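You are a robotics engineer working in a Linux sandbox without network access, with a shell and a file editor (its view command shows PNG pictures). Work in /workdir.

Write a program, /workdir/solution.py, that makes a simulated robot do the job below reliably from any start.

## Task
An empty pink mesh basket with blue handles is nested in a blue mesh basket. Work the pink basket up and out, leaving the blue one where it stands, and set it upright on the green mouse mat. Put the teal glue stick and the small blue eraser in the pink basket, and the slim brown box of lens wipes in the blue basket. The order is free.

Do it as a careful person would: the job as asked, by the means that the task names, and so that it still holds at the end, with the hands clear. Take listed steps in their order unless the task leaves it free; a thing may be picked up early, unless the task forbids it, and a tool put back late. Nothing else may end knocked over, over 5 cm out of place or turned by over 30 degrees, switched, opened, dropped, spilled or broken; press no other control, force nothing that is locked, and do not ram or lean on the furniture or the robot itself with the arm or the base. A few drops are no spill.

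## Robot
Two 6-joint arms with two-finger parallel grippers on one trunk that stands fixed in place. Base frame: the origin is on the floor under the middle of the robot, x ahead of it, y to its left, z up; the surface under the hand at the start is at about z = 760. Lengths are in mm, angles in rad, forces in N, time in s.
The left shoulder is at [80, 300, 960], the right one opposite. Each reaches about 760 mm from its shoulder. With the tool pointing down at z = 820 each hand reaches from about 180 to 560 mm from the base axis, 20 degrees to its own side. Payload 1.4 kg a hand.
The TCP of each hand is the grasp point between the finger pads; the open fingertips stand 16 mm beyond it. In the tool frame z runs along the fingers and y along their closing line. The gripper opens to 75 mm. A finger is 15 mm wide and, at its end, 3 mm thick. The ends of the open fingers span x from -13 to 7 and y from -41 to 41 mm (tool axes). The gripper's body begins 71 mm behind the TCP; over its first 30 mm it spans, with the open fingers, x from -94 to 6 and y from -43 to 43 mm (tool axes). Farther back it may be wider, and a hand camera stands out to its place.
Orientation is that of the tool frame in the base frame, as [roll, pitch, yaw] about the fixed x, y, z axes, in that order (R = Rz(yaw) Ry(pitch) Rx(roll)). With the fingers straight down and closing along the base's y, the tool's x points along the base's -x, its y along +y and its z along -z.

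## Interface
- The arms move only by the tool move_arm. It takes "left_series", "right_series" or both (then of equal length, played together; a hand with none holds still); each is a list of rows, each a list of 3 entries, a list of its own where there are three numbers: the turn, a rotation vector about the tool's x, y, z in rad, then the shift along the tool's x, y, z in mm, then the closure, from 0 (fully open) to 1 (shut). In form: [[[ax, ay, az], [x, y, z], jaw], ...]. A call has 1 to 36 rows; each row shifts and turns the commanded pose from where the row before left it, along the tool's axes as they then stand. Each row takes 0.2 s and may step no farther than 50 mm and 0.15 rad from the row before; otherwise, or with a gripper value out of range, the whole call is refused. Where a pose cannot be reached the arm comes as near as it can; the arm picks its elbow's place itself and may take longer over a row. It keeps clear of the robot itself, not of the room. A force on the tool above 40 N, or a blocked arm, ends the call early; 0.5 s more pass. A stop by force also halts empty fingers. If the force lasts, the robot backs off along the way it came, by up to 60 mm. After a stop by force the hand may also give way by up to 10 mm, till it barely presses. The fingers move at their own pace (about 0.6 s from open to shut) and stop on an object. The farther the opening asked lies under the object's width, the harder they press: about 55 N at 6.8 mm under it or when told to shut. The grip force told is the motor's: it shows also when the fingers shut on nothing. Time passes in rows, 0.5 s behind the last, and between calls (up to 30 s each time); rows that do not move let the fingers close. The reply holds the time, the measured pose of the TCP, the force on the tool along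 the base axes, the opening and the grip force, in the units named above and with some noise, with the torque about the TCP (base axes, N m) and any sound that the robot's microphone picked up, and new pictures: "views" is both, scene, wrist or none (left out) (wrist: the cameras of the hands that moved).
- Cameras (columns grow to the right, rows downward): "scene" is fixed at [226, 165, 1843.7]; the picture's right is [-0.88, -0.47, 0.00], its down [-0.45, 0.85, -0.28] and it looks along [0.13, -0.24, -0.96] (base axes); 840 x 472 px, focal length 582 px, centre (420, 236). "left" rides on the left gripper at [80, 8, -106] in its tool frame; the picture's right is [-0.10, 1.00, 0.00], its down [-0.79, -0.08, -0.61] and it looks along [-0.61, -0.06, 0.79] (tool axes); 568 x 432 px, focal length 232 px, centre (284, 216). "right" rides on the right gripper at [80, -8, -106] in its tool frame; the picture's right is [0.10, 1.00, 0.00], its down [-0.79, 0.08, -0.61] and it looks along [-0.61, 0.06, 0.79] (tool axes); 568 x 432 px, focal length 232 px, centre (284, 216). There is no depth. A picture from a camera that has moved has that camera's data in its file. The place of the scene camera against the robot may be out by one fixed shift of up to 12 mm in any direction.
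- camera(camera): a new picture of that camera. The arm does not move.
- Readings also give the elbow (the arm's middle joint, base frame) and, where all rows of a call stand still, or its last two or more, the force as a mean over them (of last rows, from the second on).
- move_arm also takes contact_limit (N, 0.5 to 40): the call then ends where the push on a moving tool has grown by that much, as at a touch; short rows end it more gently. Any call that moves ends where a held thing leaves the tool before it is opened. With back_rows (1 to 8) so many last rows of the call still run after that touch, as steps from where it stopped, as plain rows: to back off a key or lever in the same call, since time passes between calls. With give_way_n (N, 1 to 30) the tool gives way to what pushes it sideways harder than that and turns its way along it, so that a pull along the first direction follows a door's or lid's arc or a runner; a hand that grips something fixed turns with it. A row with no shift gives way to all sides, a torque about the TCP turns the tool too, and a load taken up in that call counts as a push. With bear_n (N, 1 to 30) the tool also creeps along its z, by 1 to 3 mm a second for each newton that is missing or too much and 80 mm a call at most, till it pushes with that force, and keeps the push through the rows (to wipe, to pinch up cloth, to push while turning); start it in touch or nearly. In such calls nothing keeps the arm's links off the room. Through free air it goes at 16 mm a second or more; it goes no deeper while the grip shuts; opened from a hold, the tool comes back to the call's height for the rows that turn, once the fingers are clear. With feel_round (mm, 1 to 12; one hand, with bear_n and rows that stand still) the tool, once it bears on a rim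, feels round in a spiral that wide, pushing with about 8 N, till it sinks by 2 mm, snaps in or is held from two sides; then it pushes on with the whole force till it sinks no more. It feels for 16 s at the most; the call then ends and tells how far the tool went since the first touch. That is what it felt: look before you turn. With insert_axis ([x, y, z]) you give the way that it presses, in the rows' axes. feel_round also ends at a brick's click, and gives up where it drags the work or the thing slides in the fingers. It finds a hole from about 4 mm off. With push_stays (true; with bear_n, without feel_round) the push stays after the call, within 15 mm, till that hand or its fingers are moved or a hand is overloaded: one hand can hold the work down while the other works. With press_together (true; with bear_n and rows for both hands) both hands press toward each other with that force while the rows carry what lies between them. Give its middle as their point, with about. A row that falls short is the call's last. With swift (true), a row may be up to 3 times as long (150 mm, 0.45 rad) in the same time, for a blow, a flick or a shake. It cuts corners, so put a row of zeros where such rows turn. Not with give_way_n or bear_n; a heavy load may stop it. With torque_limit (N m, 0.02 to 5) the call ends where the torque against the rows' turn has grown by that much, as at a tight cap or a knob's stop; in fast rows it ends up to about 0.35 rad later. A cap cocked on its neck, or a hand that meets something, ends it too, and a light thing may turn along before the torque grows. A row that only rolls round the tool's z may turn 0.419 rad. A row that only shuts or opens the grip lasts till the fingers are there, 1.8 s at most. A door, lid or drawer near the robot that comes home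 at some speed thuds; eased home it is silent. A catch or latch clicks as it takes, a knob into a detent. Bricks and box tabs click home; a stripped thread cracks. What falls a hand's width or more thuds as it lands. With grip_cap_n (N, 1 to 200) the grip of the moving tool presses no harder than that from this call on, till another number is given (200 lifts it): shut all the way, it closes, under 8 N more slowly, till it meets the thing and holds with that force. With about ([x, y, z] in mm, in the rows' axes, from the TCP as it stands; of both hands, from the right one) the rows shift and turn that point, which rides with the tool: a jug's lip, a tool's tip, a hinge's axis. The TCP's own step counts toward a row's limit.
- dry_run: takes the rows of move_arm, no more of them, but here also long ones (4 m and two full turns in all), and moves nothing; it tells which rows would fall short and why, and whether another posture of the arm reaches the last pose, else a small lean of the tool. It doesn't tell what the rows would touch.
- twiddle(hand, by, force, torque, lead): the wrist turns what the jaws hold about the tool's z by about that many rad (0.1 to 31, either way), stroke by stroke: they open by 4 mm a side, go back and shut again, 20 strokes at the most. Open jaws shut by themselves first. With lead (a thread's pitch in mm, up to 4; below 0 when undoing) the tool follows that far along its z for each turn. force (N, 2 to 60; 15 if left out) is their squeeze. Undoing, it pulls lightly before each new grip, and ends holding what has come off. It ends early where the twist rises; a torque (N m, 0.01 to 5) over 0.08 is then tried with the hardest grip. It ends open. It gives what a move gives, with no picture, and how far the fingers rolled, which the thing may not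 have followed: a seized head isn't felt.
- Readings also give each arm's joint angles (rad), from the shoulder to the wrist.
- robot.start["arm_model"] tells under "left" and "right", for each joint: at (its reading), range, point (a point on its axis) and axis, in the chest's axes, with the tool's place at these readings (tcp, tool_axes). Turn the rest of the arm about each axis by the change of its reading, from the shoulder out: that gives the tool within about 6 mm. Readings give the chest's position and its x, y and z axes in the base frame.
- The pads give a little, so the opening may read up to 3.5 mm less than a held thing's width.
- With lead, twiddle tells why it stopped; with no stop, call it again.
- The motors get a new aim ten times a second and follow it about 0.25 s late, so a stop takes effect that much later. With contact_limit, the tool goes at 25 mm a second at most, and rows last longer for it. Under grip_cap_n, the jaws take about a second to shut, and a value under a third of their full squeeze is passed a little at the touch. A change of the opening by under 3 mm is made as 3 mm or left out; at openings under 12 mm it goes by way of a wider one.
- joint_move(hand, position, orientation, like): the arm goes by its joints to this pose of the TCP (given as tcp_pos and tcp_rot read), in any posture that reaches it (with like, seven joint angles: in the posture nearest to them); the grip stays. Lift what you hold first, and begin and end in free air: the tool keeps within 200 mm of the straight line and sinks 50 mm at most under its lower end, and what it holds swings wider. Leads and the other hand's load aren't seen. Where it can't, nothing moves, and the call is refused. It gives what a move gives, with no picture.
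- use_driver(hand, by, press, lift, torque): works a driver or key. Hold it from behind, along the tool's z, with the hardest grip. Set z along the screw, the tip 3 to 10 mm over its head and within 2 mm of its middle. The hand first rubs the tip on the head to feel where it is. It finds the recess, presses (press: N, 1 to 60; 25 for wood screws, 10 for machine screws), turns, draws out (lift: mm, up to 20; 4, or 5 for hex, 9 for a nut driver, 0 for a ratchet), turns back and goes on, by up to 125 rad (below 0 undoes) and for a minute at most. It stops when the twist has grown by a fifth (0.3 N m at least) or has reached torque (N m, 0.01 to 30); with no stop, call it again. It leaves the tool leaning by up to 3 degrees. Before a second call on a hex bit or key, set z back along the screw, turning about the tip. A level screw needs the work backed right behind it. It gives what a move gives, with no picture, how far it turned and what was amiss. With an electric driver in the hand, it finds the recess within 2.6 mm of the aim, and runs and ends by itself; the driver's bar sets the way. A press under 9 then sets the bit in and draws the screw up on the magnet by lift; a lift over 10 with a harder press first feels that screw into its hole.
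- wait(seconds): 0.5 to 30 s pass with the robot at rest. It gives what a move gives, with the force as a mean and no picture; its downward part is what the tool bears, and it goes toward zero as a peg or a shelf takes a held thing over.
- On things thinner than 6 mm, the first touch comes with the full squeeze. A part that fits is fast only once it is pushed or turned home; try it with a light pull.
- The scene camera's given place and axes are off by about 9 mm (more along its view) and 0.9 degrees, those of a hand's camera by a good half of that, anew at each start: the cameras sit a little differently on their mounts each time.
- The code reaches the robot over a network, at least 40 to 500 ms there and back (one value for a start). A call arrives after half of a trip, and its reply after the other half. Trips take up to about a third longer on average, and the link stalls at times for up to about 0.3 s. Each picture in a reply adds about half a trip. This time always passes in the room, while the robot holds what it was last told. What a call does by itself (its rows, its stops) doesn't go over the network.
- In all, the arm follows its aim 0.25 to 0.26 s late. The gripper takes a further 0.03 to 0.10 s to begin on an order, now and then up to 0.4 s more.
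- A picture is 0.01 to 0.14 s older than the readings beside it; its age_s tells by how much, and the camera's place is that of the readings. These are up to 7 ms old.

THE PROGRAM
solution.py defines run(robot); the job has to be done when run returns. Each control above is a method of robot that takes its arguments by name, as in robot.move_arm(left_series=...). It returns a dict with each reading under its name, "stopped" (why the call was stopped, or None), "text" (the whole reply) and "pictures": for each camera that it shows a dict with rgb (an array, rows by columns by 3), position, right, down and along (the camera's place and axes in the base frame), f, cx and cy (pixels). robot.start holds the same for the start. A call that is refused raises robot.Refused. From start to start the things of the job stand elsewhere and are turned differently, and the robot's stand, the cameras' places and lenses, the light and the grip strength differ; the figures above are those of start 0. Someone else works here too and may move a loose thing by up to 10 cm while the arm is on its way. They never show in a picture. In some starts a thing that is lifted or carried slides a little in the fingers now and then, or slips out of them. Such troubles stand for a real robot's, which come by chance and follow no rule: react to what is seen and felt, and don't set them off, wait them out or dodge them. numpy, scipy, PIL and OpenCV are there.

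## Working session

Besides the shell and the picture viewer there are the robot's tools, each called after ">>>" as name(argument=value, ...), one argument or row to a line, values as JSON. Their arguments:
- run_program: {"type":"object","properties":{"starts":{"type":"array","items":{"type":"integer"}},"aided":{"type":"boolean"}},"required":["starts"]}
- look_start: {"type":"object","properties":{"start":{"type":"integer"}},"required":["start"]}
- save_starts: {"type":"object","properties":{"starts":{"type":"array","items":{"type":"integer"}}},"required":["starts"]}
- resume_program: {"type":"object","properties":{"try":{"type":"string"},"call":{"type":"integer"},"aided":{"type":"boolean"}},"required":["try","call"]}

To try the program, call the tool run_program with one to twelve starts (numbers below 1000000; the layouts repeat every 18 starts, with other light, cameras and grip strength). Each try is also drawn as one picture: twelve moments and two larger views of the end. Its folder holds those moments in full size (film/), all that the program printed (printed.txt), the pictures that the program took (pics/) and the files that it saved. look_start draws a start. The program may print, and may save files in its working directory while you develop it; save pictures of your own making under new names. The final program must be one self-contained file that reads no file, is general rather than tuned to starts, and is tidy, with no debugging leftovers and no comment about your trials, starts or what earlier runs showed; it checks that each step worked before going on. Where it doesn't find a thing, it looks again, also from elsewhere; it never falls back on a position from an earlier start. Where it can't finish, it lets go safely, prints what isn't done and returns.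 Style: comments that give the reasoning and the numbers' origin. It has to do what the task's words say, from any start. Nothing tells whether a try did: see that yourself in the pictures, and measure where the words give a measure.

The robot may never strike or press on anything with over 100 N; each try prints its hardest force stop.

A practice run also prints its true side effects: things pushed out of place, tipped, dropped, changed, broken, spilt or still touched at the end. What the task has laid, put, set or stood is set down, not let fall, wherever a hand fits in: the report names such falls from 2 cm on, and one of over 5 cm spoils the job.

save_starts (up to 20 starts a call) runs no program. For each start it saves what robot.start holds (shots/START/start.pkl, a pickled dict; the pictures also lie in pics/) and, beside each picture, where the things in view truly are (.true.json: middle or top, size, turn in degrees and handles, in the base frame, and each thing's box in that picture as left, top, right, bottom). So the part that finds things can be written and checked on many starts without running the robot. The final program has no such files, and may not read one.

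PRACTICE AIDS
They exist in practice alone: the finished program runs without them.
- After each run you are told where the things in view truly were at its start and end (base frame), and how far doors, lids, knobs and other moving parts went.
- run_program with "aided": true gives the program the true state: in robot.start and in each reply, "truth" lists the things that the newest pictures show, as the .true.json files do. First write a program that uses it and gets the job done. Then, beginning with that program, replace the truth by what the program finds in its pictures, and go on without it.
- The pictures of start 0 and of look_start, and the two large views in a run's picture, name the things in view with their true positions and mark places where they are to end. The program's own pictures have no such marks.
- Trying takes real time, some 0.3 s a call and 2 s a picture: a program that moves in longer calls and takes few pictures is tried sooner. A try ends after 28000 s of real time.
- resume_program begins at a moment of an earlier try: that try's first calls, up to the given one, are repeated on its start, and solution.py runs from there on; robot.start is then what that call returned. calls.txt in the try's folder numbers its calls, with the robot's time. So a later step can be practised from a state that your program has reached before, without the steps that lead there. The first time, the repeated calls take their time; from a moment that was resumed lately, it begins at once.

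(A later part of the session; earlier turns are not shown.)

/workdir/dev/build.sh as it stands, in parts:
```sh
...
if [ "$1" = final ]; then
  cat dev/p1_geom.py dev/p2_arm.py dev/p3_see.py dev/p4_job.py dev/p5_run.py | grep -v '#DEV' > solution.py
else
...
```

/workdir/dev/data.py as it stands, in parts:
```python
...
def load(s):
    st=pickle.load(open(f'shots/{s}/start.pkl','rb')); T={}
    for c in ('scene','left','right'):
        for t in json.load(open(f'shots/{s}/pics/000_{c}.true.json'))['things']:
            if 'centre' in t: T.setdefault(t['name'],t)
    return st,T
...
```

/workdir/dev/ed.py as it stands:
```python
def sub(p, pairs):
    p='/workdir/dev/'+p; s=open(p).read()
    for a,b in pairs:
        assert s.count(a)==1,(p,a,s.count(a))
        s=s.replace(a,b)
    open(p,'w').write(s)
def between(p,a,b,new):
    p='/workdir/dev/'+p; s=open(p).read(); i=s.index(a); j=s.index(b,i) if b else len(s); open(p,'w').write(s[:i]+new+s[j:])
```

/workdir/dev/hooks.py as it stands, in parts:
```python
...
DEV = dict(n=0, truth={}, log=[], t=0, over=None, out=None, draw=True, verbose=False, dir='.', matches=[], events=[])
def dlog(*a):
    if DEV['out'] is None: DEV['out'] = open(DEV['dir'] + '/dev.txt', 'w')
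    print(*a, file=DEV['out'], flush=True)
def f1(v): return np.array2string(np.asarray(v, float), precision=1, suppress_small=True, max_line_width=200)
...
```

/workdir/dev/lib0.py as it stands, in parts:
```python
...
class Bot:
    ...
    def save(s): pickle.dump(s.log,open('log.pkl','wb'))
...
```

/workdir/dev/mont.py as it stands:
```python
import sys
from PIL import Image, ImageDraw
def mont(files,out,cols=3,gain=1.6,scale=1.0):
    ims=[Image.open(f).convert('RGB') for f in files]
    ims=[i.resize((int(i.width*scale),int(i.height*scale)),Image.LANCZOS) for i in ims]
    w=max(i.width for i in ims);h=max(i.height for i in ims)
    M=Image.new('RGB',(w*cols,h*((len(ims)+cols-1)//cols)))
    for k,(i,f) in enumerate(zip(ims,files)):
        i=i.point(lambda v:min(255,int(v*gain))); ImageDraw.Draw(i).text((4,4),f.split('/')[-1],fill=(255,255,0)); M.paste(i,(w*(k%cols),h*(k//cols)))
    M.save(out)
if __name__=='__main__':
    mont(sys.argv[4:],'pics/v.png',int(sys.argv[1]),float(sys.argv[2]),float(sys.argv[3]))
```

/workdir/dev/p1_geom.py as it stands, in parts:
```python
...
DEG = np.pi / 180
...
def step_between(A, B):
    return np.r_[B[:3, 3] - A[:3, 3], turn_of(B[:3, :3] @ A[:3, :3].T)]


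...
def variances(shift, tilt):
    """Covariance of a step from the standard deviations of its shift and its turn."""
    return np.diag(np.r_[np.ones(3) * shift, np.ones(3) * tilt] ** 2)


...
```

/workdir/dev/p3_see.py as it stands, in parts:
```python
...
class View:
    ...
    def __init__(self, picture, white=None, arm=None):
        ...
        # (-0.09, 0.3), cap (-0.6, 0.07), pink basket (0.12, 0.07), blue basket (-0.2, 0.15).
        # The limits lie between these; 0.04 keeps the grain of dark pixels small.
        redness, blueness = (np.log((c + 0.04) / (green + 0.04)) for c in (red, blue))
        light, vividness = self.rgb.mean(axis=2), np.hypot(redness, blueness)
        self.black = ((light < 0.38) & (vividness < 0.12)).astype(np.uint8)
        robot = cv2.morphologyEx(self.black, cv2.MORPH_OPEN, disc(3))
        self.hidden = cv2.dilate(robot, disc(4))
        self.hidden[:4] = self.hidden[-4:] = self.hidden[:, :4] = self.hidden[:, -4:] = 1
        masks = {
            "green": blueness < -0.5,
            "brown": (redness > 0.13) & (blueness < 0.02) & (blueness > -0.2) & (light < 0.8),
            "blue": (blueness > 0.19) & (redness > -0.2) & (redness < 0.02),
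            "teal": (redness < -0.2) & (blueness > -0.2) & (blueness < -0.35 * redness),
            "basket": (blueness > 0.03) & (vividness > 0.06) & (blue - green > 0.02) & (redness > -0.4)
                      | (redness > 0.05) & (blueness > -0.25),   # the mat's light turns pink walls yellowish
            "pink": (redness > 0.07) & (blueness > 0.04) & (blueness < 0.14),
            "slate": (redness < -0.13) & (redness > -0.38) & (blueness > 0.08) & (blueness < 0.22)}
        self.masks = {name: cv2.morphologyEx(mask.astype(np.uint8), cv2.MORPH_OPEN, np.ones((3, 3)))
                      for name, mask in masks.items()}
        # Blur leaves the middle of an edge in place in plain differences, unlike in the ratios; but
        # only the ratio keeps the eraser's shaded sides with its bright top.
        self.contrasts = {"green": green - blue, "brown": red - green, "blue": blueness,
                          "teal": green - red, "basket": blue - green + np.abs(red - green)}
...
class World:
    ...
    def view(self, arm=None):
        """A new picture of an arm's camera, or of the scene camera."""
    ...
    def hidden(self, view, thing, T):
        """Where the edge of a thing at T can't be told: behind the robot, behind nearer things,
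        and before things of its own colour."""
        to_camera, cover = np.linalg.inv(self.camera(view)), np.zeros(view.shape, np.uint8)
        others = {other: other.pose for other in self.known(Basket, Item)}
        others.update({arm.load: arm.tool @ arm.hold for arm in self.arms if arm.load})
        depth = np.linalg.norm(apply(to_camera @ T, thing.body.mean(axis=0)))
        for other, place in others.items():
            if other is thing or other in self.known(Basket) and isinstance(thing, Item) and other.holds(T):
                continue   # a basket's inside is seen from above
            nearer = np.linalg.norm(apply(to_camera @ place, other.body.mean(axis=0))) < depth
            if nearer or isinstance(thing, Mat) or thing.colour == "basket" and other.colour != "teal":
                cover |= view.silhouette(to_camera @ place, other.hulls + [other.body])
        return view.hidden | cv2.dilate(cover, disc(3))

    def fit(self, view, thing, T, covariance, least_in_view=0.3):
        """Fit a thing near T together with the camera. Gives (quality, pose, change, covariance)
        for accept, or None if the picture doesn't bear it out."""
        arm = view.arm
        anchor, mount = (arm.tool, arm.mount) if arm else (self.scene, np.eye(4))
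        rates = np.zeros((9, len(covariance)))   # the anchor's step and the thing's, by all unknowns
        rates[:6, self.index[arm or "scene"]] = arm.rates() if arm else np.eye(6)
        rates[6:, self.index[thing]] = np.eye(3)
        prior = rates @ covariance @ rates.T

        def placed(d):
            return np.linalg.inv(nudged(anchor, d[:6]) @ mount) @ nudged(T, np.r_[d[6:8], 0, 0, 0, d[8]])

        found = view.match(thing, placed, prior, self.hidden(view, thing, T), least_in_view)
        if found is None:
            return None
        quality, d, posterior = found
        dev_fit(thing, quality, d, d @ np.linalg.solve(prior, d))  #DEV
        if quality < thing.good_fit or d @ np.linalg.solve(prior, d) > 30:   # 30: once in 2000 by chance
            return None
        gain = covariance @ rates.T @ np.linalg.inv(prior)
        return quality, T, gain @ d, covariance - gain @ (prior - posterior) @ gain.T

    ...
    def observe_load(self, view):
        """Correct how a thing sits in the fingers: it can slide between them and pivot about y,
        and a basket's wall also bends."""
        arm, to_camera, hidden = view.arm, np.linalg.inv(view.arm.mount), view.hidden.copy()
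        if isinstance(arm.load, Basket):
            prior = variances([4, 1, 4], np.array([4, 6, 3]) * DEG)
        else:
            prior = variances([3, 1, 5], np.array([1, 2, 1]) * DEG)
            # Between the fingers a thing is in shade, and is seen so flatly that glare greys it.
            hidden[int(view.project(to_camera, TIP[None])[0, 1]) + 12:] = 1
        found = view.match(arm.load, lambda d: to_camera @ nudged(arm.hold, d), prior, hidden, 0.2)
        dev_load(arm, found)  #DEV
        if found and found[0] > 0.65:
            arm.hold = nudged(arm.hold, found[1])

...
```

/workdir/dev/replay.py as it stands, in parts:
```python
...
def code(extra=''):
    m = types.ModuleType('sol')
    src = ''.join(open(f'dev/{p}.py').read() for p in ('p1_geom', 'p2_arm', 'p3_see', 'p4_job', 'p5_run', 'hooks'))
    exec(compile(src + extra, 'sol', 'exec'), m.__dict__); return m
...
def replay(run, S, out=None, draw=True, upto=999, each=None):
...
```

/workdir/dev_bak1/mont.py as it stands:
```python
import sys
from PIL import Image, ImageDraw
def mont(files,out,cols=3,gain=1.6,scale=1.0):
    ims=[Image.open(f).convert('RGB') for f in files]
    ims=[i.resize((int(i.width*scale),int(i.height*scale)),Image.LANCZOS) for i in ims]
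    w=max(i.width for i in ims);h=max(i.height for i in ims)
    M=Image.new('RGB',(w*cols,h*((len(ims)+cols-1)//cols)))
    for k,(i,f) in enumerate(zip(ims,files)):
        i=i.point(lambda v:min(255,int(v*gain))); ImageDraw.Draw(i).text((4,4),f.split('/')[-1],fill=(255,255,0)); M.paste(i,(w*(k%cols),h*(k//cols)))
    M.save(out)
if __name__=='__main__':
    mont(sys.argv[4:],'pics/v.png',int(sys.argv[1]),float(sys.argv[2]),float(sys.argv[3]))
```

View /workdir/pics/v.png

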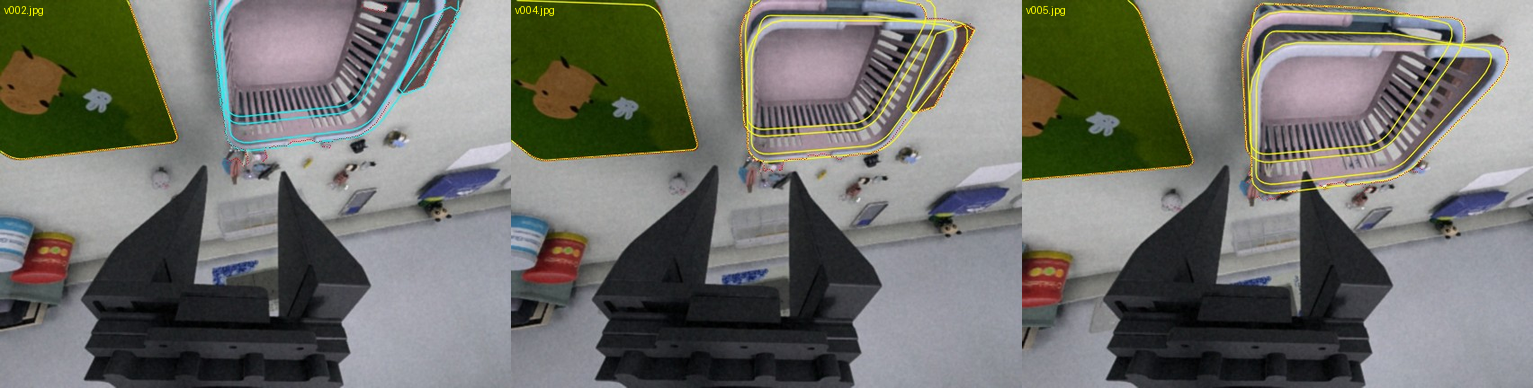

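```bash
cd /workdir && cat > dev/t30.py <<'E'
import sys; sys.path.insert(0,'/workdir/dev')
from replay import *
S=code(); S.DEV['verbose']=True
def each(e,job,v,seen):
    a=v.arm
    if a: S.dlog('     offs',S.f1(a.offsets/S.DEG),'scales',S.f1(a.scales*100),'slack',S.f1(a.slack[:3]),S.f1(a.slack[3:]/S.DEG),'tool-read',S.f1(S.step_between(a.read,a.tool)[:3]),S.f1(S.step_between(a.read,a.tool)[3:]/S.DEG))
replay(sys.argv[1],S,upto=int(sys.argv[2]),each=each)
print(open('off/'+os.path.basename(sys.argv[1])+'/dev.txt').read())
E
python3 dev/t30.py runs/009_start4 5 | cut -c1-220
```

```text
      fit green mouse mat q 0.18 maha 51.1 [-5.4  3.4 31.7] [-0.9 -4.9 -0.1] [107.4 -33.4] -0.1
      fit green mouse mat q 0.99 maha 0.2 [-0.1 -0.3 -0.4] [ 0.3 -0.  -0. ] [-0.5  6.6] -0.1
      fit blue basket q 0.92 maha 0.3 [-0.  -0.2 -0.9] [ 0.1 -0.2 -0. ] [9.3 1.3] 0.0
      fit blue basket q 0.17 maha 0.7 [-0.2  0.1  3.4] [ 0. -0. -0.] [2.4 4.5] 17.8
      fit box of lens wipes q 0.89 maha 1.4 [1.4 3.8 3.6] [ 0.3 -0.1  0.1] [4.7 9.9] 0.3
      fit box of lens wipes q 0.12 maha 1.3 [ 0.  -2.4 -0.1] [-0.1  0.  -0.1] [ 11.9 -39.9] 1.4
      fit box of lens wipes q 0.51 maha 2.7 [-0.7  2.5 -7. ] [-0.6 -0.1  0.2] [10.9 -4.4] 0.9
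      fit box of lens wipes q 0.08 maha 2.4 [-0.   3.1  0.6] [ 0.2 -0.1  0.1] [ -9.8 -30.1] -33.3
      fit eraser q 0.84 maha 0.0 [ 0.4  0.  -0.2] [-0.  0.  0.] [-0.   0.1] -0.3
      fit eraser q 0.19 maha 0.2 [-0.4 -0.4  1. ] [ 0.  0. -0.] [  6.7 -14.3] -1.9
      fit eraser q 0.85 maha 0.1 [ 0.6  0.5 -0.8] [-0.1 -0.1  0.1] [ 2.6 -0.1] -1.3
      fit glue stick q 0.87 maha 0.1 [ 1.   0.3 -0.1] [ 0.  -0.  -0.1] [-0.   1.8] -0.9
      fit glue stick q 0.87 maha 0.1 [ 1.   0.3 -0.1] [ 0.  -0.  -0.1] [-0.   1.8] -0.9
      fit glue stick q 0.38 maha 0.1 [ 0.1  0.1 -0.5] [0. 0. 0.] [9.2 2.6] -7.8
      fit glue stick q 0.59 maha 0.2 [ 0.1 -0.5  1.6] [-0.  0.  0.] [-3.4 -1.5] -7.6
  V1 scene: gree q0.99/1.0 [ 572 -260  760]; blue q0.92/1.0 [520  21 760]; box  q0.89/1.0 e[32 24 0]-0d; eras q0.85/1.0 e[31 19 0]-0d; glue q0.87/1.0 e[30 20 0] 
      fit green mouse mat q 0.98 maha 4.7 [4.1 8.4 0.5] [ 1.6 -1.1 -1.7] [-2.3 -2.7] 0.1
      fit blue basket q 0.46 maha 6.3 [-0.1  0.5  6.3] [ 0.1  1.2 -0.4] [-3.2 -0.4] 0.2
      fit blue basket q 0.52 maha 16.2 [  3.6   0.6 -13.9] [-0.9 -1.1 -0.1] [-6.8 -7.1] 1.5
      fit blue basket q 0.45 maha 120.5 [  9.2   2.8 -38.6] [-2.5 -2.8 -0.5] [ -0.9 -27. ] 1.0
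      fit blue basket q 0.35 maha 16.8 [  3.3   1.3 -14.4] [-0.9 -1.1 -0.2] [-15.2  -2.9] 1.3
      fit box of lens wipes q 0.57 maha 23.9 [ 4.2 -3.1 -7.2] [-1.   1.3 -0.7] [-9.2  2.3] 1.3
      fit box of lens wipes q 0.50 maha 4.5 [-1.2 -1.7  6.6] [0.7 0.1 0.1] [ 8.7 24.2] -13.2
      fit box of lens wipes q 0.56 maha 11.0 [-1.4 -1.6  6.9] [0.7 0.1 0.1] [ 8.5 25.4] 75.9
      fit box of lens wipes q 0.63 maha 2.8 [-0.8 -0.8  4.7] [0.3 0.5 0. ] [-4.2 33.9] 5.5
      fit box of lens wipes q 0.55 maha 10.2 [-2.6 -2.8 10.4] [ 1.1 -0.2  0.4] [ 8.9 31.2] -14.2
      fit box of lens wipes q 0.55 maha 15.3 [-2.8 -1.5 10.1] [1.  0.  0.3] [ 9.  31.2] 75.2
  V2 right: gree q0.98/0.5 e[30 17 -1]0d; blue q0.52/0.6 NO; box  q0.63/0.7 NO 
     offs [ 0.1 -0.3  1.  -2.  -0.1  2.1] scales [ 1.4  0.5  0.9 -0.1  0.1  0.6] slack [ 0.5  0.8 -0.7] [ 0.1 -0.1 -0. ] tool-read [4.1 8.4 0.7] [ 1.7 -1.  -1.6]
      fit green mouse mat q 1.00 maha 0.1 [ 0.5  0.  -0.3] [-0.  0.  0.] [-0.2  0.2] -0.1
      fit blue basket q 0.95 maha 0.2 [-0.4  0.3 -1.5] [-0.  -0.1 -0. ] [0.5 0.4] -0.1
      fit box of lens wipes q 0.90 maha 0.2 [-0.6 -0.3  1.2] [ 0. -0. -0.] [0.2 0.2] -0.2
      fit eraser q 0.84 maha 0.0 [ 0.3 -0.  -0.2] [-0.  0.  0.] [-0.1  0.1] -0.0
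      fit glue stick q 0.87 maha 0.1 [-0.1 -0.1  0.2] [ 0. -0. -0.] [-0.  -0.3] 2.0
  V3 scene: gree q1.00/1.0 [ 570 -263  760]; blue q0.95/1.0 [519  19 760]; box  q0.90/1.0 e[31 22 0]-0d; eras q0.84/1.0 e[28 16 0]-0d; glue q0.87/1.0 e[28 17 0] 
      fit green mouse mat q 0.86 maha 2.4 [ 1.7  1.6 -3.2] [-0.4  0.5 -0.4] [-4.8  0. ] 0.1
      fit blue basket q 0.64 maha 25.0 [ 4.3  5.  -3.1] [-0.8  1.6 -1.7] [-11.1   0.7] -0.2
      fit blue basket q 0.37 maha 153.2 [  6.3   2.6 -34.2] [-2.1 -4.  -0.2] [ 12.4 -24.5] -1.7
      fit blue basket q 0.65 maha 10.7 [ 2.2  1.5 -9.2] [-0.7 -0.8 -0.2] [-1.8 -3.6] -0.7
      fit blue basket q 0.64 maha 10.8 [ 1.7  0.9 -9.2] [-0.6 -0.9 -0.1] [-15.4  -3.3] 0.9
      fit box of lens wipes q 0.84 maha 4.5 [-0.2  0.2  0.9] [0.  0.3 0.2] [-0.7 -0.9] 0.6
  V4 right: gree q0.86/0.6 e[13 19 -1]-1d; blue q0.65/0.6 e[13 21 0]-0d; box  q0.84/0.5 e[17 23 0]-0d 
     offs [ 0.5  3.6 -3.7  1.9  0.9  4.3] scales [ 2.1  1.   3.7 -0.4  0.1  0.7] slack [3.2 2.4 0.1] [-0.1  0.3 -0.1] tool-read [ 9.8 15.2 -5.1] [ 0.3  1.2 -3.6]
      fit green mouse mat q 0.98 maha 1.8 [1.6 0.1 1.3] [ 0.1 -0.3  0.2] [-1.9  0.1] 0.0
      fit blue basket q 0.81 maha 6.0 [0.9 0.6 0.5] [-0.1  0.8 -0.2] [-2.5  0. ] 0.2
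  V5 right: gree q0.98/0.5 e[ 8 20 -1]-1d; blue q0.81/0.9 e[ 9 21 0]-0d 
     offs [ 0.5  4.1 -4.9  3.   0.8  4.4] scales [ 2.1  0.5  3.3  1.  -0.1  0.7] slack [3.8 1.5 0.6] [-0.1  0.3 -0.1] tool-read [ 9.6 14.6 -5.9] [ 0.2  2.4 -3.5]
```

```bash
cd /workdir && python3 - <<'E'
import sys; sys.path.insert(0,'dev')
from ed import *
sub('p3_see.py',[("""        return quality, T, gain @ d, covariance - gain @ (prior - posterior) @ gain.T""",
"""        # The filter takes perspective as linear, which it isn't over the whole of a wide prior.
        return quality, T, gain @ d, covariance - gain @ (prior - posterior) @ gain.T * (1 - 0.08 ** 2)""")])
E
python3 dev/t30.py runs/009_start4 5 | cut -c1-220 | sed -n '16,60p'
```

```text
  V1 scene: gree q0.99/1.0 [ 572 -261  760]; blue q0.92/1.0 [520  20 760]; box  q0.89/1.0 e[32 24 0]-0d; eras q0.85/1.0 e[31 18 0]0d; glue q0.87/1.0 e[30 19 0] 
      fit green mouse mat q 0.99 maha 3.1 [ 2.1  5.3 -0.8] [ 1.3 -0.4  0.2] [-2.3 -3.5] 2.2
      fit blue basket q 0.38 maha 5.4 [ 3.9  3.3 -4.5] [-0.2 -0.9 -1.9] [-3.1 -2.3] 1.5
      fit blue basket q 0.58 maha 12.6 [  2.2   0.9 -12.4] [-0.9 -1.   0.2] [-8.2 -5.6] 1.8
      fit blue basket q 0.38 maha 7.5 [ 2.   0.8 -8. ] [-0.4 -1.3 -0.2] [-8.6 -5.1] 2.9
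      fit box of lens wipes q 0.39 maha 1.1 [-0.   1.2  0.1] [ 0.   0.  -0.3] [ 0.2 -1.3] 2.2
  V2 right: gree q0.99/0.5 e[31 16 -1]3d; blue q0.58/0.5 e[ 1 11 0]4d; box  q0.39/0.4 NO 
     offs [ 0.3 -0.3  2.3 -3.9  0.2 -0. ] scales [ 0.7  1.8 -1.7 -0.2  0.   0.1] slack [ 0.2  0.4 -2.5] [ 0.2 -0.2 -0. ] tool-read [  4.1   6.1 -13.2] [ 0.4 -1.4  0.4]
      fit green mouse mat q 1.00 maha 3.2 [ 0.1 -0.7  0.9] [-0.   0.1  0.1] [-0.5  1.1] -2.3
      fit blue basket q 0.96 maha 18.1 [-4.5  0.1 -0.4] [ 0.  -0.  -0.1] [14.7  4.3] -1.8
      fit box of lens wipes q 0.90 maha 0.1 [-0.6 -0.4  1.1] [ 0. -0. -0.] [-0.  -0.2] -0.3
      fit eraser q 0.84 maha 0.0 [ 0.3 -0.  -0.2] [-0.  0.  0.] [-0.1  0.1] -0.1
      fit glue stick q 0.89 maha 0.0 [ 0.  -0.1  0.2] [ 0.  0. -0.] [-0.  -0.2] 1.5
  V3 scene: gree q1.00/1.0 [ 565 -263  760]; blue q0.96/1.0 [513  19 760]; box  q0.90/1.0 e[24 22 0]-0d; eras q0.84/1.0 e[23 16 0]0d; glue q0.89/1.0 e[23 17 0] 
      fit green mouse mat q 0.94 maha 1.0 [-0.2  0.4  0.1] [-0.1  0.5  0.1] [-0.8 -0.3] -0.0
      fit blue basket q 0.67 maha 21.4 [2.  3.  3.9] [ 0.1  1.  -0.9] [-5.2 -0.6] -0.4
      fit blue basket q 0.27 maha 2.2 [ 0.3  0.1 -1.9] [-0.1 -0.3 -0. ] [ 14.9 -14.2] 0.5
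      fit blue basket q 0.66 maha 8.2 [1.  0.8 3.5] [0.1 0.8 0. ] [4.2 4. ] -0.4
      fit blue basket q 0.67 maha 7.6 [ 0.3 -0.5  3.3] [0.1 0.8 0. ] [-9.1 -3.8] 0.7
      fit box of lens wipes q 0.82 maha 15.4 [-0.4  1.1  1.3] [0.  0.6 0.6] [-0.5 -1.2] 1.1
  V4 right: gree q0.94/0.5 e[19 20 -1]-0d; blue q0.67/0.6 e[15 20 0]0d; box  q0.82/0.5 e[19 21 0]1d 
     offs [ 0.6  3.2 -2.6  0.1  1.2  3.8] scales [ 1.7  2.3  2.8 -0.4 -0.1  0.4] slack [2.9 2.6 1.8] [ 0.1  0.3 -0.1] tool-read [12.2 15.  -7.6] [ 0.4  0.5 -3.2]
      fit green mouse mat q 0.98 maha 2.4 [2.2 0.1 1. ] [ 0.2 -0.2  0.3] [-1.8  0. ] -0.0
      fit blue basket q 0.78 maha 13.7 [0.9 0.2 2.5] [-0.2  1.3 -0.3] [-2.6 -0.1] 0.3
      fit blue basket q 0.44 maha 12.5 [ 0.2 -0.1  1. ] [-0.2  0.9  0. ] [77.  55.3] -44.4
      fit blue basket q 0.36 maha 37.9 [-4.6 -0.4  9.2] [ 0.6  0.7 -0.4] [39.8 54.6] 41.5
      fit blue basket q 0.76 maha 10.2 [ 1.7 -0.8  2.5] [-0.2  1.2 -0.1] [-1.8 -1. ] 0.7
  V5 right: gree q0.98/0.5 e[14 19 -1]-0d; blue q0.78/0.9 e[11 20 0]0d 
     offs [ 0.4  4.1 -4.5  1.9  0.9  3.9] scales [ 1.6  2.   2.3  0.1 -0.1  0.3] slack [4.  1.7 2.9] [ 0.1  0.5 -0.1] tool-read [12.1 13.6 -6.3] [ 0.3  2.1 -3.1]
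```

```bash
cd /workdir && python3 - <<'E'
import sys; sys.path.insert(0,'dev')
from ed import *
sub('p3_see.py',[("""        # The filter takes perspective as linear, which it isn't over the whole of a wide prior.
        return quality, T, gain @ d, covariance - gain @ (prior - posterior) @ gain.T * (1 - 0.08 ** 2)""","""        return quality, T, gain @ d, covariance - gain @ (prior - posterior) @ gain.T""")])
E
python3 dev/t30.py runs/009_start4 5 >/dev/null; python3 - <<'E'
from PIL import Image
ims=[Image.open(f'/workdir/off/009_start4/v00{i}.jpg').crop((200,0,568,220)).resize((368*2,440),Image.LANCZOS) for i in (2,4)]
import glob
fs=sorted(glob.glob('/workdir/runs/009_start4/pics/*right*.png'))
print(fs[:5])
ims+=[Image.open(f).convert('RGB').crop((200,0,568,220)).resize((368*2,440),Image.LANCZOS) for f in fs[1:3]]
M=Image.new('RGB',(368*4,880))
for k,i in enumerate(ims): M.paste(i,(736*(k%2),440*(k//2)))
M.save('/workdir/pics/v.png')
E
```

```text
['/workdir/runs/009_start4/pics/000_right.png', '/workdir/runs/009_start4/pics/011_right.png', '/workdir/runs/009_start4/pics/018_right.png', '/workdir/runs/009_start4/pics/021_right.png', '/workdir/runs/009_start4/pics/026_right.png']
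```

View /workdir/pics/v.png

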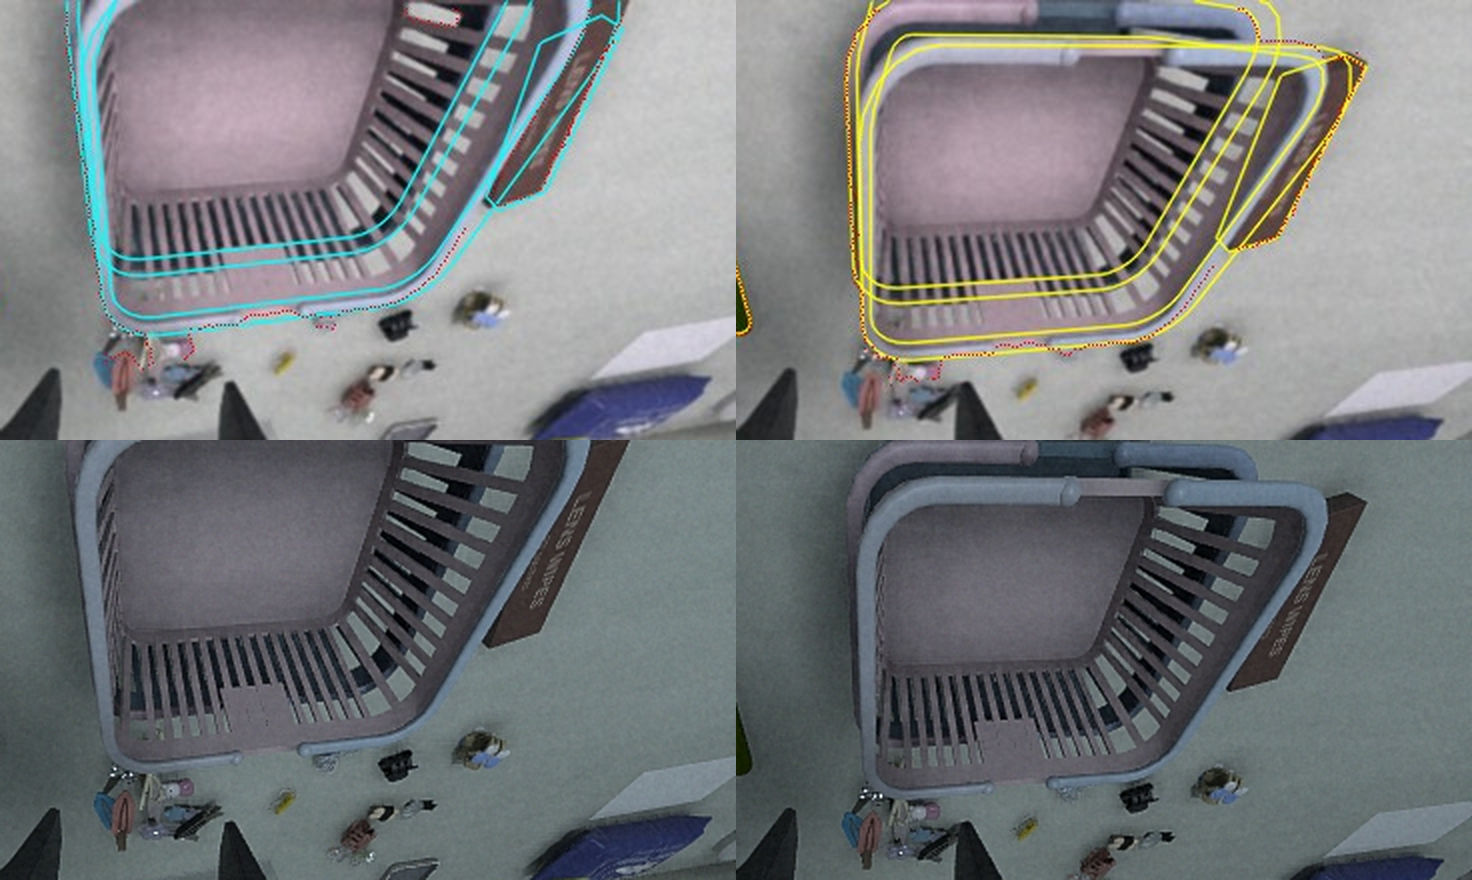

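```bash
cd /workdir && for s in 0 1 2 3 4 5; do python3 dev/replay.py runs/009_start$s; cp off/009_start$s/dev.txt off/old$s.txt; done; python3 - <<'E'
import sys; sys.path.insert(0,'dev')
from ed import *
sub('p3_see.py',[('''        masks = {
            "green": blueness < -0.5,''','''        by_mat = cv2.dilate((blueness < -0.5).astype(np.uint8), np.ones((61, 61))) > 0
        masks = {
            "green": blueness < -0.5,'''),
('''                      | (redness > 0.05) & (blueness > -0.25),   # the mat's light turns pink walls yellowish''',
'''                      | by_mat & (redness > 0.05) & (blueness > -0.25),   # its light turns pink walls yellowish'''),
('''thing.colour == "basket" and other.colour != "teal":''','''thing.colour == "basket" and other.colour in ("basket", "blue"):'''),
('''        arm, to_camera, hidden = view.arm, np.linalg.inv(view.arm.mount), view.hidden.copy()
        if isinstance(arm.load, Basket):
            prior = variances([4, 1, 4], np.array([4, 6, 3]) * DEG)
        else:
''','''        arm, to_camera, hidden = view.arm, np.linalg.inv(view.arm.mount), view.hidden.copy()
        if isinstance(arm.load, Basket):
            prior = variances([4, 1, 4], np.array([4, 6, 3]) * DEG)
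            hidden = self.hidden(view, arm.load, arm.tool @ arm.hold)
        else:
''')])
E
for s in 0 1 2 3 4 5; do python3 dev/replay.py runs/009_start$s; done
cat > dev/t31.py <<'E'
import re,sys,numpy as np
for s in range(6):
    a=open(f'/workdir/off/old{s}.txt').read().split('\n'); b=open(f'/workdir/off/009_start{s}/dev.txt').read().split('\n')
    def qs(L,name):
        out=[]
        for l in L:
            m=re.search(name+r' q([\d.]+)/([\d.]+) (NO)?',l)
            if m and l.startswith('  V'): out.append((l.split()[0],float(m.group(1)),bool(m.group(3))))
        return out
    for name in ('blue','pink'):
        A,B=dict((v,(q,n)) for v,q,n in qs(a,name)),dict((v,(q,n)) for v,q,n in qs(b,name))
        print(s,name,' '.join(f"{v}:{A[v][0] if v in A else '-'}{'N' if v in A and A[v][1] else ''}>{B[v][0] if v in B else '-'}{'N' if v in B and B[v][1] else ''}" for v in sorted(set(A)|set(B),key=lambda v:int(v[1:])) if v not in A or v not in B or abs(A[v][0]-B[v][0])>.03))
    print('  ',[l.strip()[16:70] for l in b if 'load pink' in l])
E
python3 dev/t31.py
```

```text
0 blue V3:0.82>0.85 V5:0.89>0.92
0 pink V18:0.78>0.82
   [' q 0.53 [-2.4  1.6  0.7] [-1.4 -0.3  1.1] tilt 2 e[3 2', ' q 0.74 [ 0.2  0.4 -1.1] [-0.7  0.3  1.7] tilt 2 e[-1 ']
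1 blue V2:0.76>0.81 V3:0.75>0.81 V18:0.81>0.76 V21:0.71>0.8 V23:0.69>0.73
1 pink V9:0.67>0.74 V14:0.91>0.88 V25:0.62>0.71
   [' q 0.69 [-2.9  0.4 -1.2] [-2.3 -0.2 -0.6] tilt 5 e[7 3', ' q 0.74 [ 3.2  0.1 -1.7] [ 1.  -0.7  1.4] tilt 2 e[ 4 ']
2 blue V3:0.79>0.84 V5:0.88>0.91 V7:0.06N>- V10:0.78>0.81 V18:0.77>0.81
2 pink V9:0.75>0.78 V23:0.66>0.7
   [' q 0.54 [ 1.5 -0.2 -0.1] [-5.1 -0.9  2.3] tilt 6 e[ 0 ', ' q 0.66 [ 0.9  0.7 -4. ] [-2.7  1.1  0.8] tilt 3 e[ 6 ']
3 blue V25:0.75>0.79 V28:0.78>0.81 V30:0.69>0.75
3 pink V30:0.51N>0.45N
   [' q 0.40 [-5.5  0.2 -2.2] [-7.6 10.9 -2.6] tilt 12 e[10', ' q 0.42 [ 0.3  0.9 -3.5] [-4.4  7.3  6.6] tilt 10 e[ 7']
4 blue V2:0.52N>0.7 V4:0.65>0.76 V17:0.78>0.81
4 pink V17:0.86>0.81
   [' q 0.58 [1.2 0.9 0.5] [-0.8  0.1  0.8] tilt 1 e[ 9 15 ', ' q 0.74 [ 2.  -0.3 -0.7] [-0.2  0.8  0.9] tilt 1 e[10 ']
5 blue V18:0.82>0.78
5 pink V17:0.52>0.36N
   [' q 0.45 [-1.9  1.   1.9] [-2.3  0.4  1. ] tilt 2 e[ 21', ' q 0.79 [1.1 0.6 0.7] [-1.5 -0.3  1.5] tilt 2 e[ 3 -6 ']
```

```bash
cd /workdir && python3 dev/mont.py 3 1.0 0.9 off/009_start3/v005.jpg off/009_start3/v007.jpg off/009_start2/v005.jpg off/009_start2/v007.jpg off/009_start5/v017.jpg off/009_start3/v030.jpg; grep -h "V17\|V30" off/009_start5/dev.txt off/009_start3/dev.txt | cut -c1-200
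```

```text
  V17 right: blue q0.80/1.0 e[21 -2 0]0d; pink q0.36/0.6 NO; eras q0.86/0.7 e[ 22 -11 0]0d; glue q0.99/1.0 e[20 -3 0] 
  V17 right: gree q0.98/0.7 e[ 2 3 -1]1d; pink q0.89/0.7 e[3 4 0]0d; eras q0.84/1.0 e[ 5 -1 0]1d 
  V30 right: blue q0.75/0.8 e[ 0 10 0]0d; pink q0.45/0.6 NO; eras q0.96/0.6 e[5 6 0]1d; glue q0.80/1.0 e[5 6 0] 
```

View /workdir/pics/v.png

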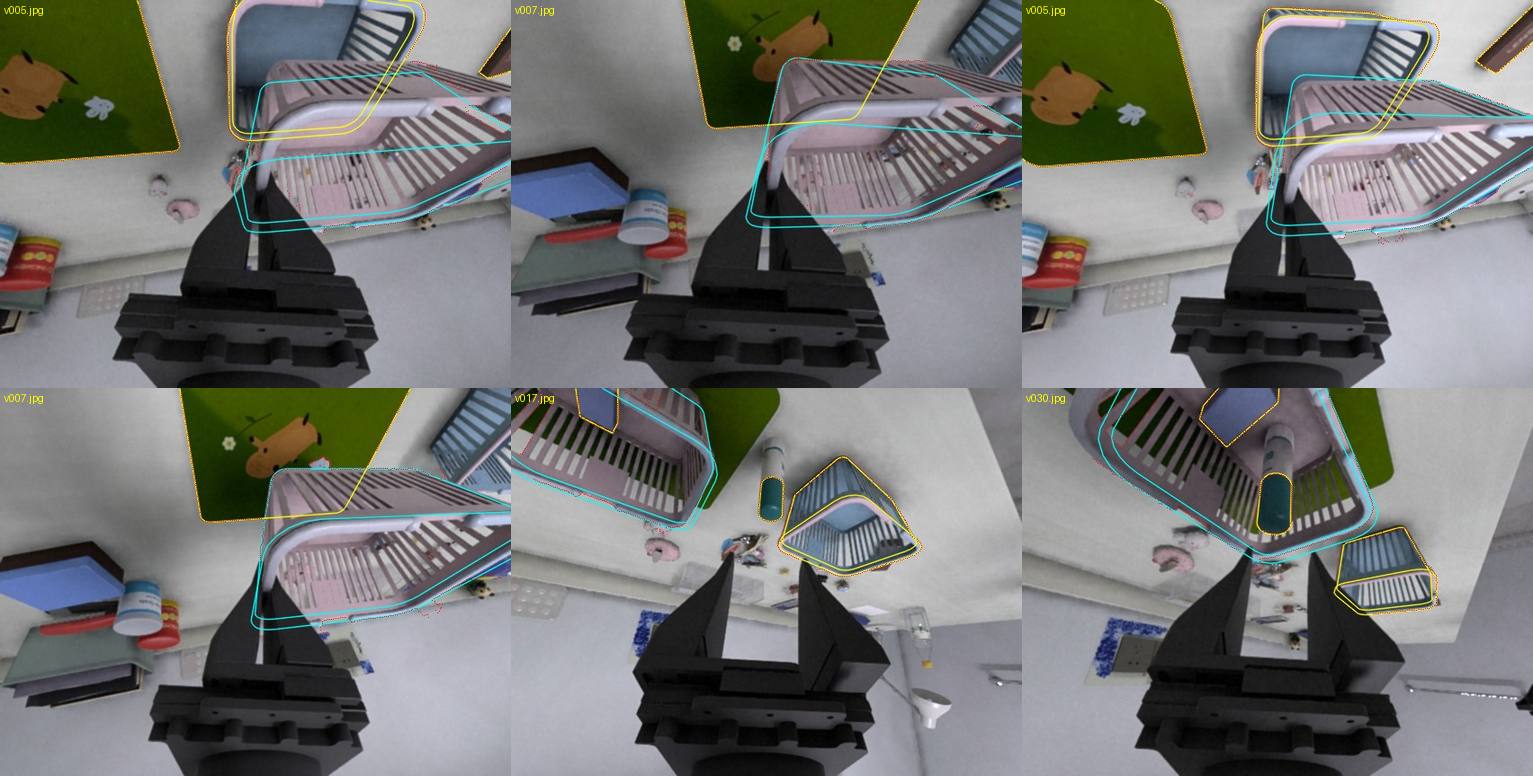

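```bash
cd /workdir && ls runs/009_start2 | head -60 | tr '\n' ' '; ls runs/009_start2/film; cat runs/009_start2/printed.txt | head -30; sed -n 5,45p runs/009_start2/dev.txt | cut -c1-170
```

```text
calls.txt dev.txt film film.png log.pkl pics printed.txt solution.py v001.jpg v002.jpg v003.jpg v004.jpg v005.jpg v006.jpg v007.jpg v008.jpg v009.jpg v010.jpg v011.jpg v012.jpg v013.jpg v014.jpg v015.jpg v016.jpg v017.jpg v018.jpg v019.jpg v020.jpg v021.jpg v022.jpg v023.jpg v024.jpg 00_0s.png
01_11s.png
02_26s.png
03_37s.png
04_48s.png
05_70s.png
06_87s.png
07_104s.png
08_118s.png
09_133s.png
10_178s.png
11_178s.png
Setback: no grip was found for the box of lens wipes.
Setback: no grip was found for the box of lens wipes.
Setback: no grip was found for the box of lens wipes.
Setback: no grip was found for the box of lens wipes.
Setback: no grip was found for the box of lens wipes.
Setback: no grip was found for the box of lens wipes.
Not done: the box of lens wipes is not known to be on or in the blue basket.
  V1 scene: gree q1.00/1.0 [ 483 -179  760]; blue q0.99/1.0 [429 102 760]; box  q0.90/1.0 e[-13 3 0]1d; eras q0.88/1.0 e[-9 0 0]0d; glue q0.68/1.0 e[-9 2 0] 
MOVE pink basket
  PLAN blue basket 11.2 r [424  23 875] h0 p20 r13 | 10.2 r [422  23 874] h0 p28 r13
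  [20s #6] r 32r  tool [400.5   7.6 973. ] open 75.0 F [-6.2, -5.7, -2.6]  
  [21s #7] r 3r  tool [401.6   8.2 973.7] open 48.0 F [-3.8, -3.2, -1.6]  
  V2 right: gree q1.04/0.6 e[ 2 -3 -1]0d; blue q0.82/1.0 e[-1 -1 0]0d; box  q0.96/0.8 e[-2 1 0]1d 
  [24s #9] r 6r  tool [432.8  22.  919.9] open 48.0 F [-8.5, -6.5, -3.0]  
  V3 right: gree q0.99/0.7 e[ 5 -2 -1]0d; blue q0.79/0.9 e[ 2 -1 0]0d; box  q0.97/0.5 e[2 2 0]1d 
  descend: want [437  20 875] h0 p20 r13 off [-3.3  1.5 41.6] [-0.2 -0.4  0. ]
  [26s #11] r 4r  tool [438.5  20.8 901.9] open 48.0 F [0.0, 1.0, 2.2]  
  [28s #12] r 8r  tool [437.7  20.2 875.8] open 48.0 F [0.1, 0.0, 1.6]  
  at grip: want [437  20 875] h0 p20 r13 off [0.8 0.2 1.1] [ 0.1 -0.3 -0.2]
  X4 pink bask [440 100 839] y-90 t0; glue stic [318  12 808] y-137 t0; blue eras [342 -81 768] y155 t0; lens wipe [392 379 768] y164 t0; blue bask [440 100 799] y-90 t0 
  [32s #14] r 3r g tool [436.6  20.3 871.4] open 2.9 F [-2.6, -1.2, -1.0]  
  [36s #15] r 16r  tool [435.4  18.1 938.6] open 2.9 F [-6.5, -3.7, -4.9]  
  [37s #16] r 3r  tool [437.3  19.5 954.4] open 2.9 F [-1.5, 0.3, -3.1]  
    load pink basket q 0.32 [ 1.8 -0.7  1.4] [-8.6 -2.4  2.5] tilt 9 e[ 1 -7 -4]1d tilt2
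  V5 right: gree q0.99/0.5 e[ 5 -1 -1]0d; blue q0.88/0.7 e[4 2 0]0d; box  q0.94/0.7 e[4 3 0]1d 
  lifted: want [437  20 875] h0 p20 r13 off [ 0.8  0.7 79.3] [-0.1  0.5  0.1]
  X6 pink bask [439  98 924] y-90 t2; glue stic [318  12 808] y-137 t0; blue eras [342 -81 768] y155 t0; lens wipe [392 379 768] y164 t0; blue bask [438  96 799] y-90 t0 
  place: want [ 474 -259  834] h0 p20 r13 off [-36.5 279.4 120.2] [-0.1  0.5  0.4]
  [42s #19] r 19r  tool [ 477.7 -258.3  956.1] open 2.9 F [5.2, 0.6, -0.6]  
  [43s #20] r 1r  tool [ 473.  -258.9  954.3] open 2.9 F [4.4, 0.0, -0.9]  
    load pink basket q 0.61 [ 1.   0.6 -4.4] [-2.6  1.2  0.7] tilt 3 e[ 5 2 -1]1d tilt3
  V7 right: gree q0.99/0.4 e[ 6 0 -1]0d; blue q0.06/0.6 NO 
  place: want [ 475 -258  834] h0 p20 r13 off [ -1.1  -3.6 123.5] [0.5 0.1 0.1]
  [44s #22] r 1r  tool [ 473.9 -259.6  955. ] open 2.9 F [5.1, -0.4, 1.1]  
  [46s #23] r 7r  tool [ 475.6 -257.9  927.1] open 2.9 F [0.2, -1.0, 1.9]  
  [48s #24] r 8r  tool [ 475.4 -257.7  884.2] open 2.9 F [-0.8, -0.6, 1.6]  
  [50s #25] r 6r  tool [ 477.  -257.4  851.4] open 2.9 F [-2.2, -0.6, 1.1]  
  [52s #26] r 6r  tool [ 476.1 -257.9  834.2] open 2.9 F [1.7, -0.8, 6.2]  
  [53s #27] r 2r  tool [ 476.4 -258.   833.9] open 2.9 F [1.6, -0.6, 6.9]  
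  [54s #28] r 2r  tool [ 477.3 -258.   833.7] open 2.9 F [-3.2, -1.0, 8.3]  
  down: want [ 475 -258  834] h0 p20 r13 off [ 2.1 -0.2  0.1] [ 0.2 -0.7 -0.1]
  X8 pink bask [ 478 -182  804] y-90 t2; glue stic [318  12 808] y-137 t0; blue eras [342 -81 768] y155 t0; lens wipe [392 379 768] y164 t0 held e[ 6 2 -2]0d tilt2
  [56s #30] r 3r  tool [ 472.7 -258.   815.9] open 39.8 F [0.4, -0.3, 0.3]  
  [59s #31] r 12r  tool [ 470.4 -257.7  894.9] open 39.8 F [-1.2, 0.7, -1.9]  
  [60s #32] r 2r  tool [ 472.9 -258.6  905.6] open 39.8 F [2.5, -0.5, -0.8]  
  V9 right: gree q0.43/0.7 NO; blue q0.85/0.5 [452 108 760]; pink q0.75/1.0 e[6 1 0]0d 
MOVE eraser
  PLAN eraser 3.5 r [344 -89 780] h65 p30 r0 | 2.6 r [340 -96 780] h65 p22 r0
```

```bash
cd /workdir && python3 - <<'E'
import pickle
log,ev=pickle.load(open('runs/009_start2/log.pkl','rb'))
n=0
for i,(name,k,rep) in enumerate(log):
    if name=='camera' and n<1 and i>10:
        for t in rep['truth']: print({k:v for k,v in t.items()} if 'basket' in t['name'] or 'handle' in t['name'] else t['name'])
        n+=1
E
python3 - <<'E'
from PIL import Image
fs=[f'/workdir/runs/009_start2/v{i:03d}.jpg' for i in (3,4,6,8,9,10)]
M=Image.new('RGB',(1530,800))
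for k,f in enumerate(fs):
    im=Image.open(f)
    im=im.crop((170,60,425,260)).resize((510,400),Image.LANCZOS) if k<5 else im.crop((150,0,568,328)).resize((510,400),Image.LANCZOS)
    M.paste(im,(510*(k%3),400*(k//3)))
M.save('/workdir/pics/v.png')
E
```

```text
{'name': 'pink basket', 'centre': [440.0, 100.0, 839.0], 'size': [162.0, 126.0, 79.0], 'yaw': -90.0, 'tilt': 0, 'foot_top_z': [800.0, 879.0]}
green mouse mat
glue stick
{'name': 'pink basket', 'top': [440.0, 100.0, 803.0], 'size': [116.0, 72.0], 'yaw': -90.0}
blue eraser
lens wipes box
{'name': 'blue basket', 'top': [440.0, 100.0, 763.0], 'size': [122.0, 82.0], 'yaw': -90.0}
{'name': 'pink basket right handle', 'centre': [440.0, 39.0, 881.0], 'handles': [[440.0, 20.0, 881.0]], 'moves': 'turns', 'axis': [-1.0, 0.0, 0.0], 'pivot': [440.0, 82.0, 881.0], 'now': -0.0, 'shut_open': [0.0, 100.0]}
{'name': 'blue basket right handle', 'centre': [440.0, 39.0, 842.0], 'handles': [[440.0, 20.0, 842.0]], 'moves': 'turns', 'axis': [-1.0, 0.0, 0.0], 'pivot': [440.0, 82.0, 842.0], 'now': -0.0, 'shut_open': [0.0, 100.0]}
{'name': 'blue basket', 'centre': [440.0, 100.0, 799.0], 'size': [162.0, 126.0, 79.0], 'yaw': -90.0, 'tilt': 0, 'foot_top_z': [760.0, 839.0]}
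{'name': 'pink basket left handle', 'centre': [440.0, 161.0, 881.0], 'handles': [[440.0, 179.0, 881.0]], 'moves': 'turns', 'axis': [1.0, 0.0, 0.0], 'pivot': [440.0, 118.0, 881.0], 'now': -0.0, 'shut_open': [0.0, 100.0]}
{'name': 'blue basket left handle', 'centre': [440.0, 161.0, 842.0], 'handles': [[440.0, 179.0, 842.0]], 'moves': 'turns', 'axis': [1.0, 0.0, 0.0], 'pivot': [440.0, 118.0, 842.0], 'now': -0.0, 'shut_open': [0.0, 100.0]}
cream spotted bow hair clip
silver bow hair clip
green mouse mat
pink bear hair clip
```

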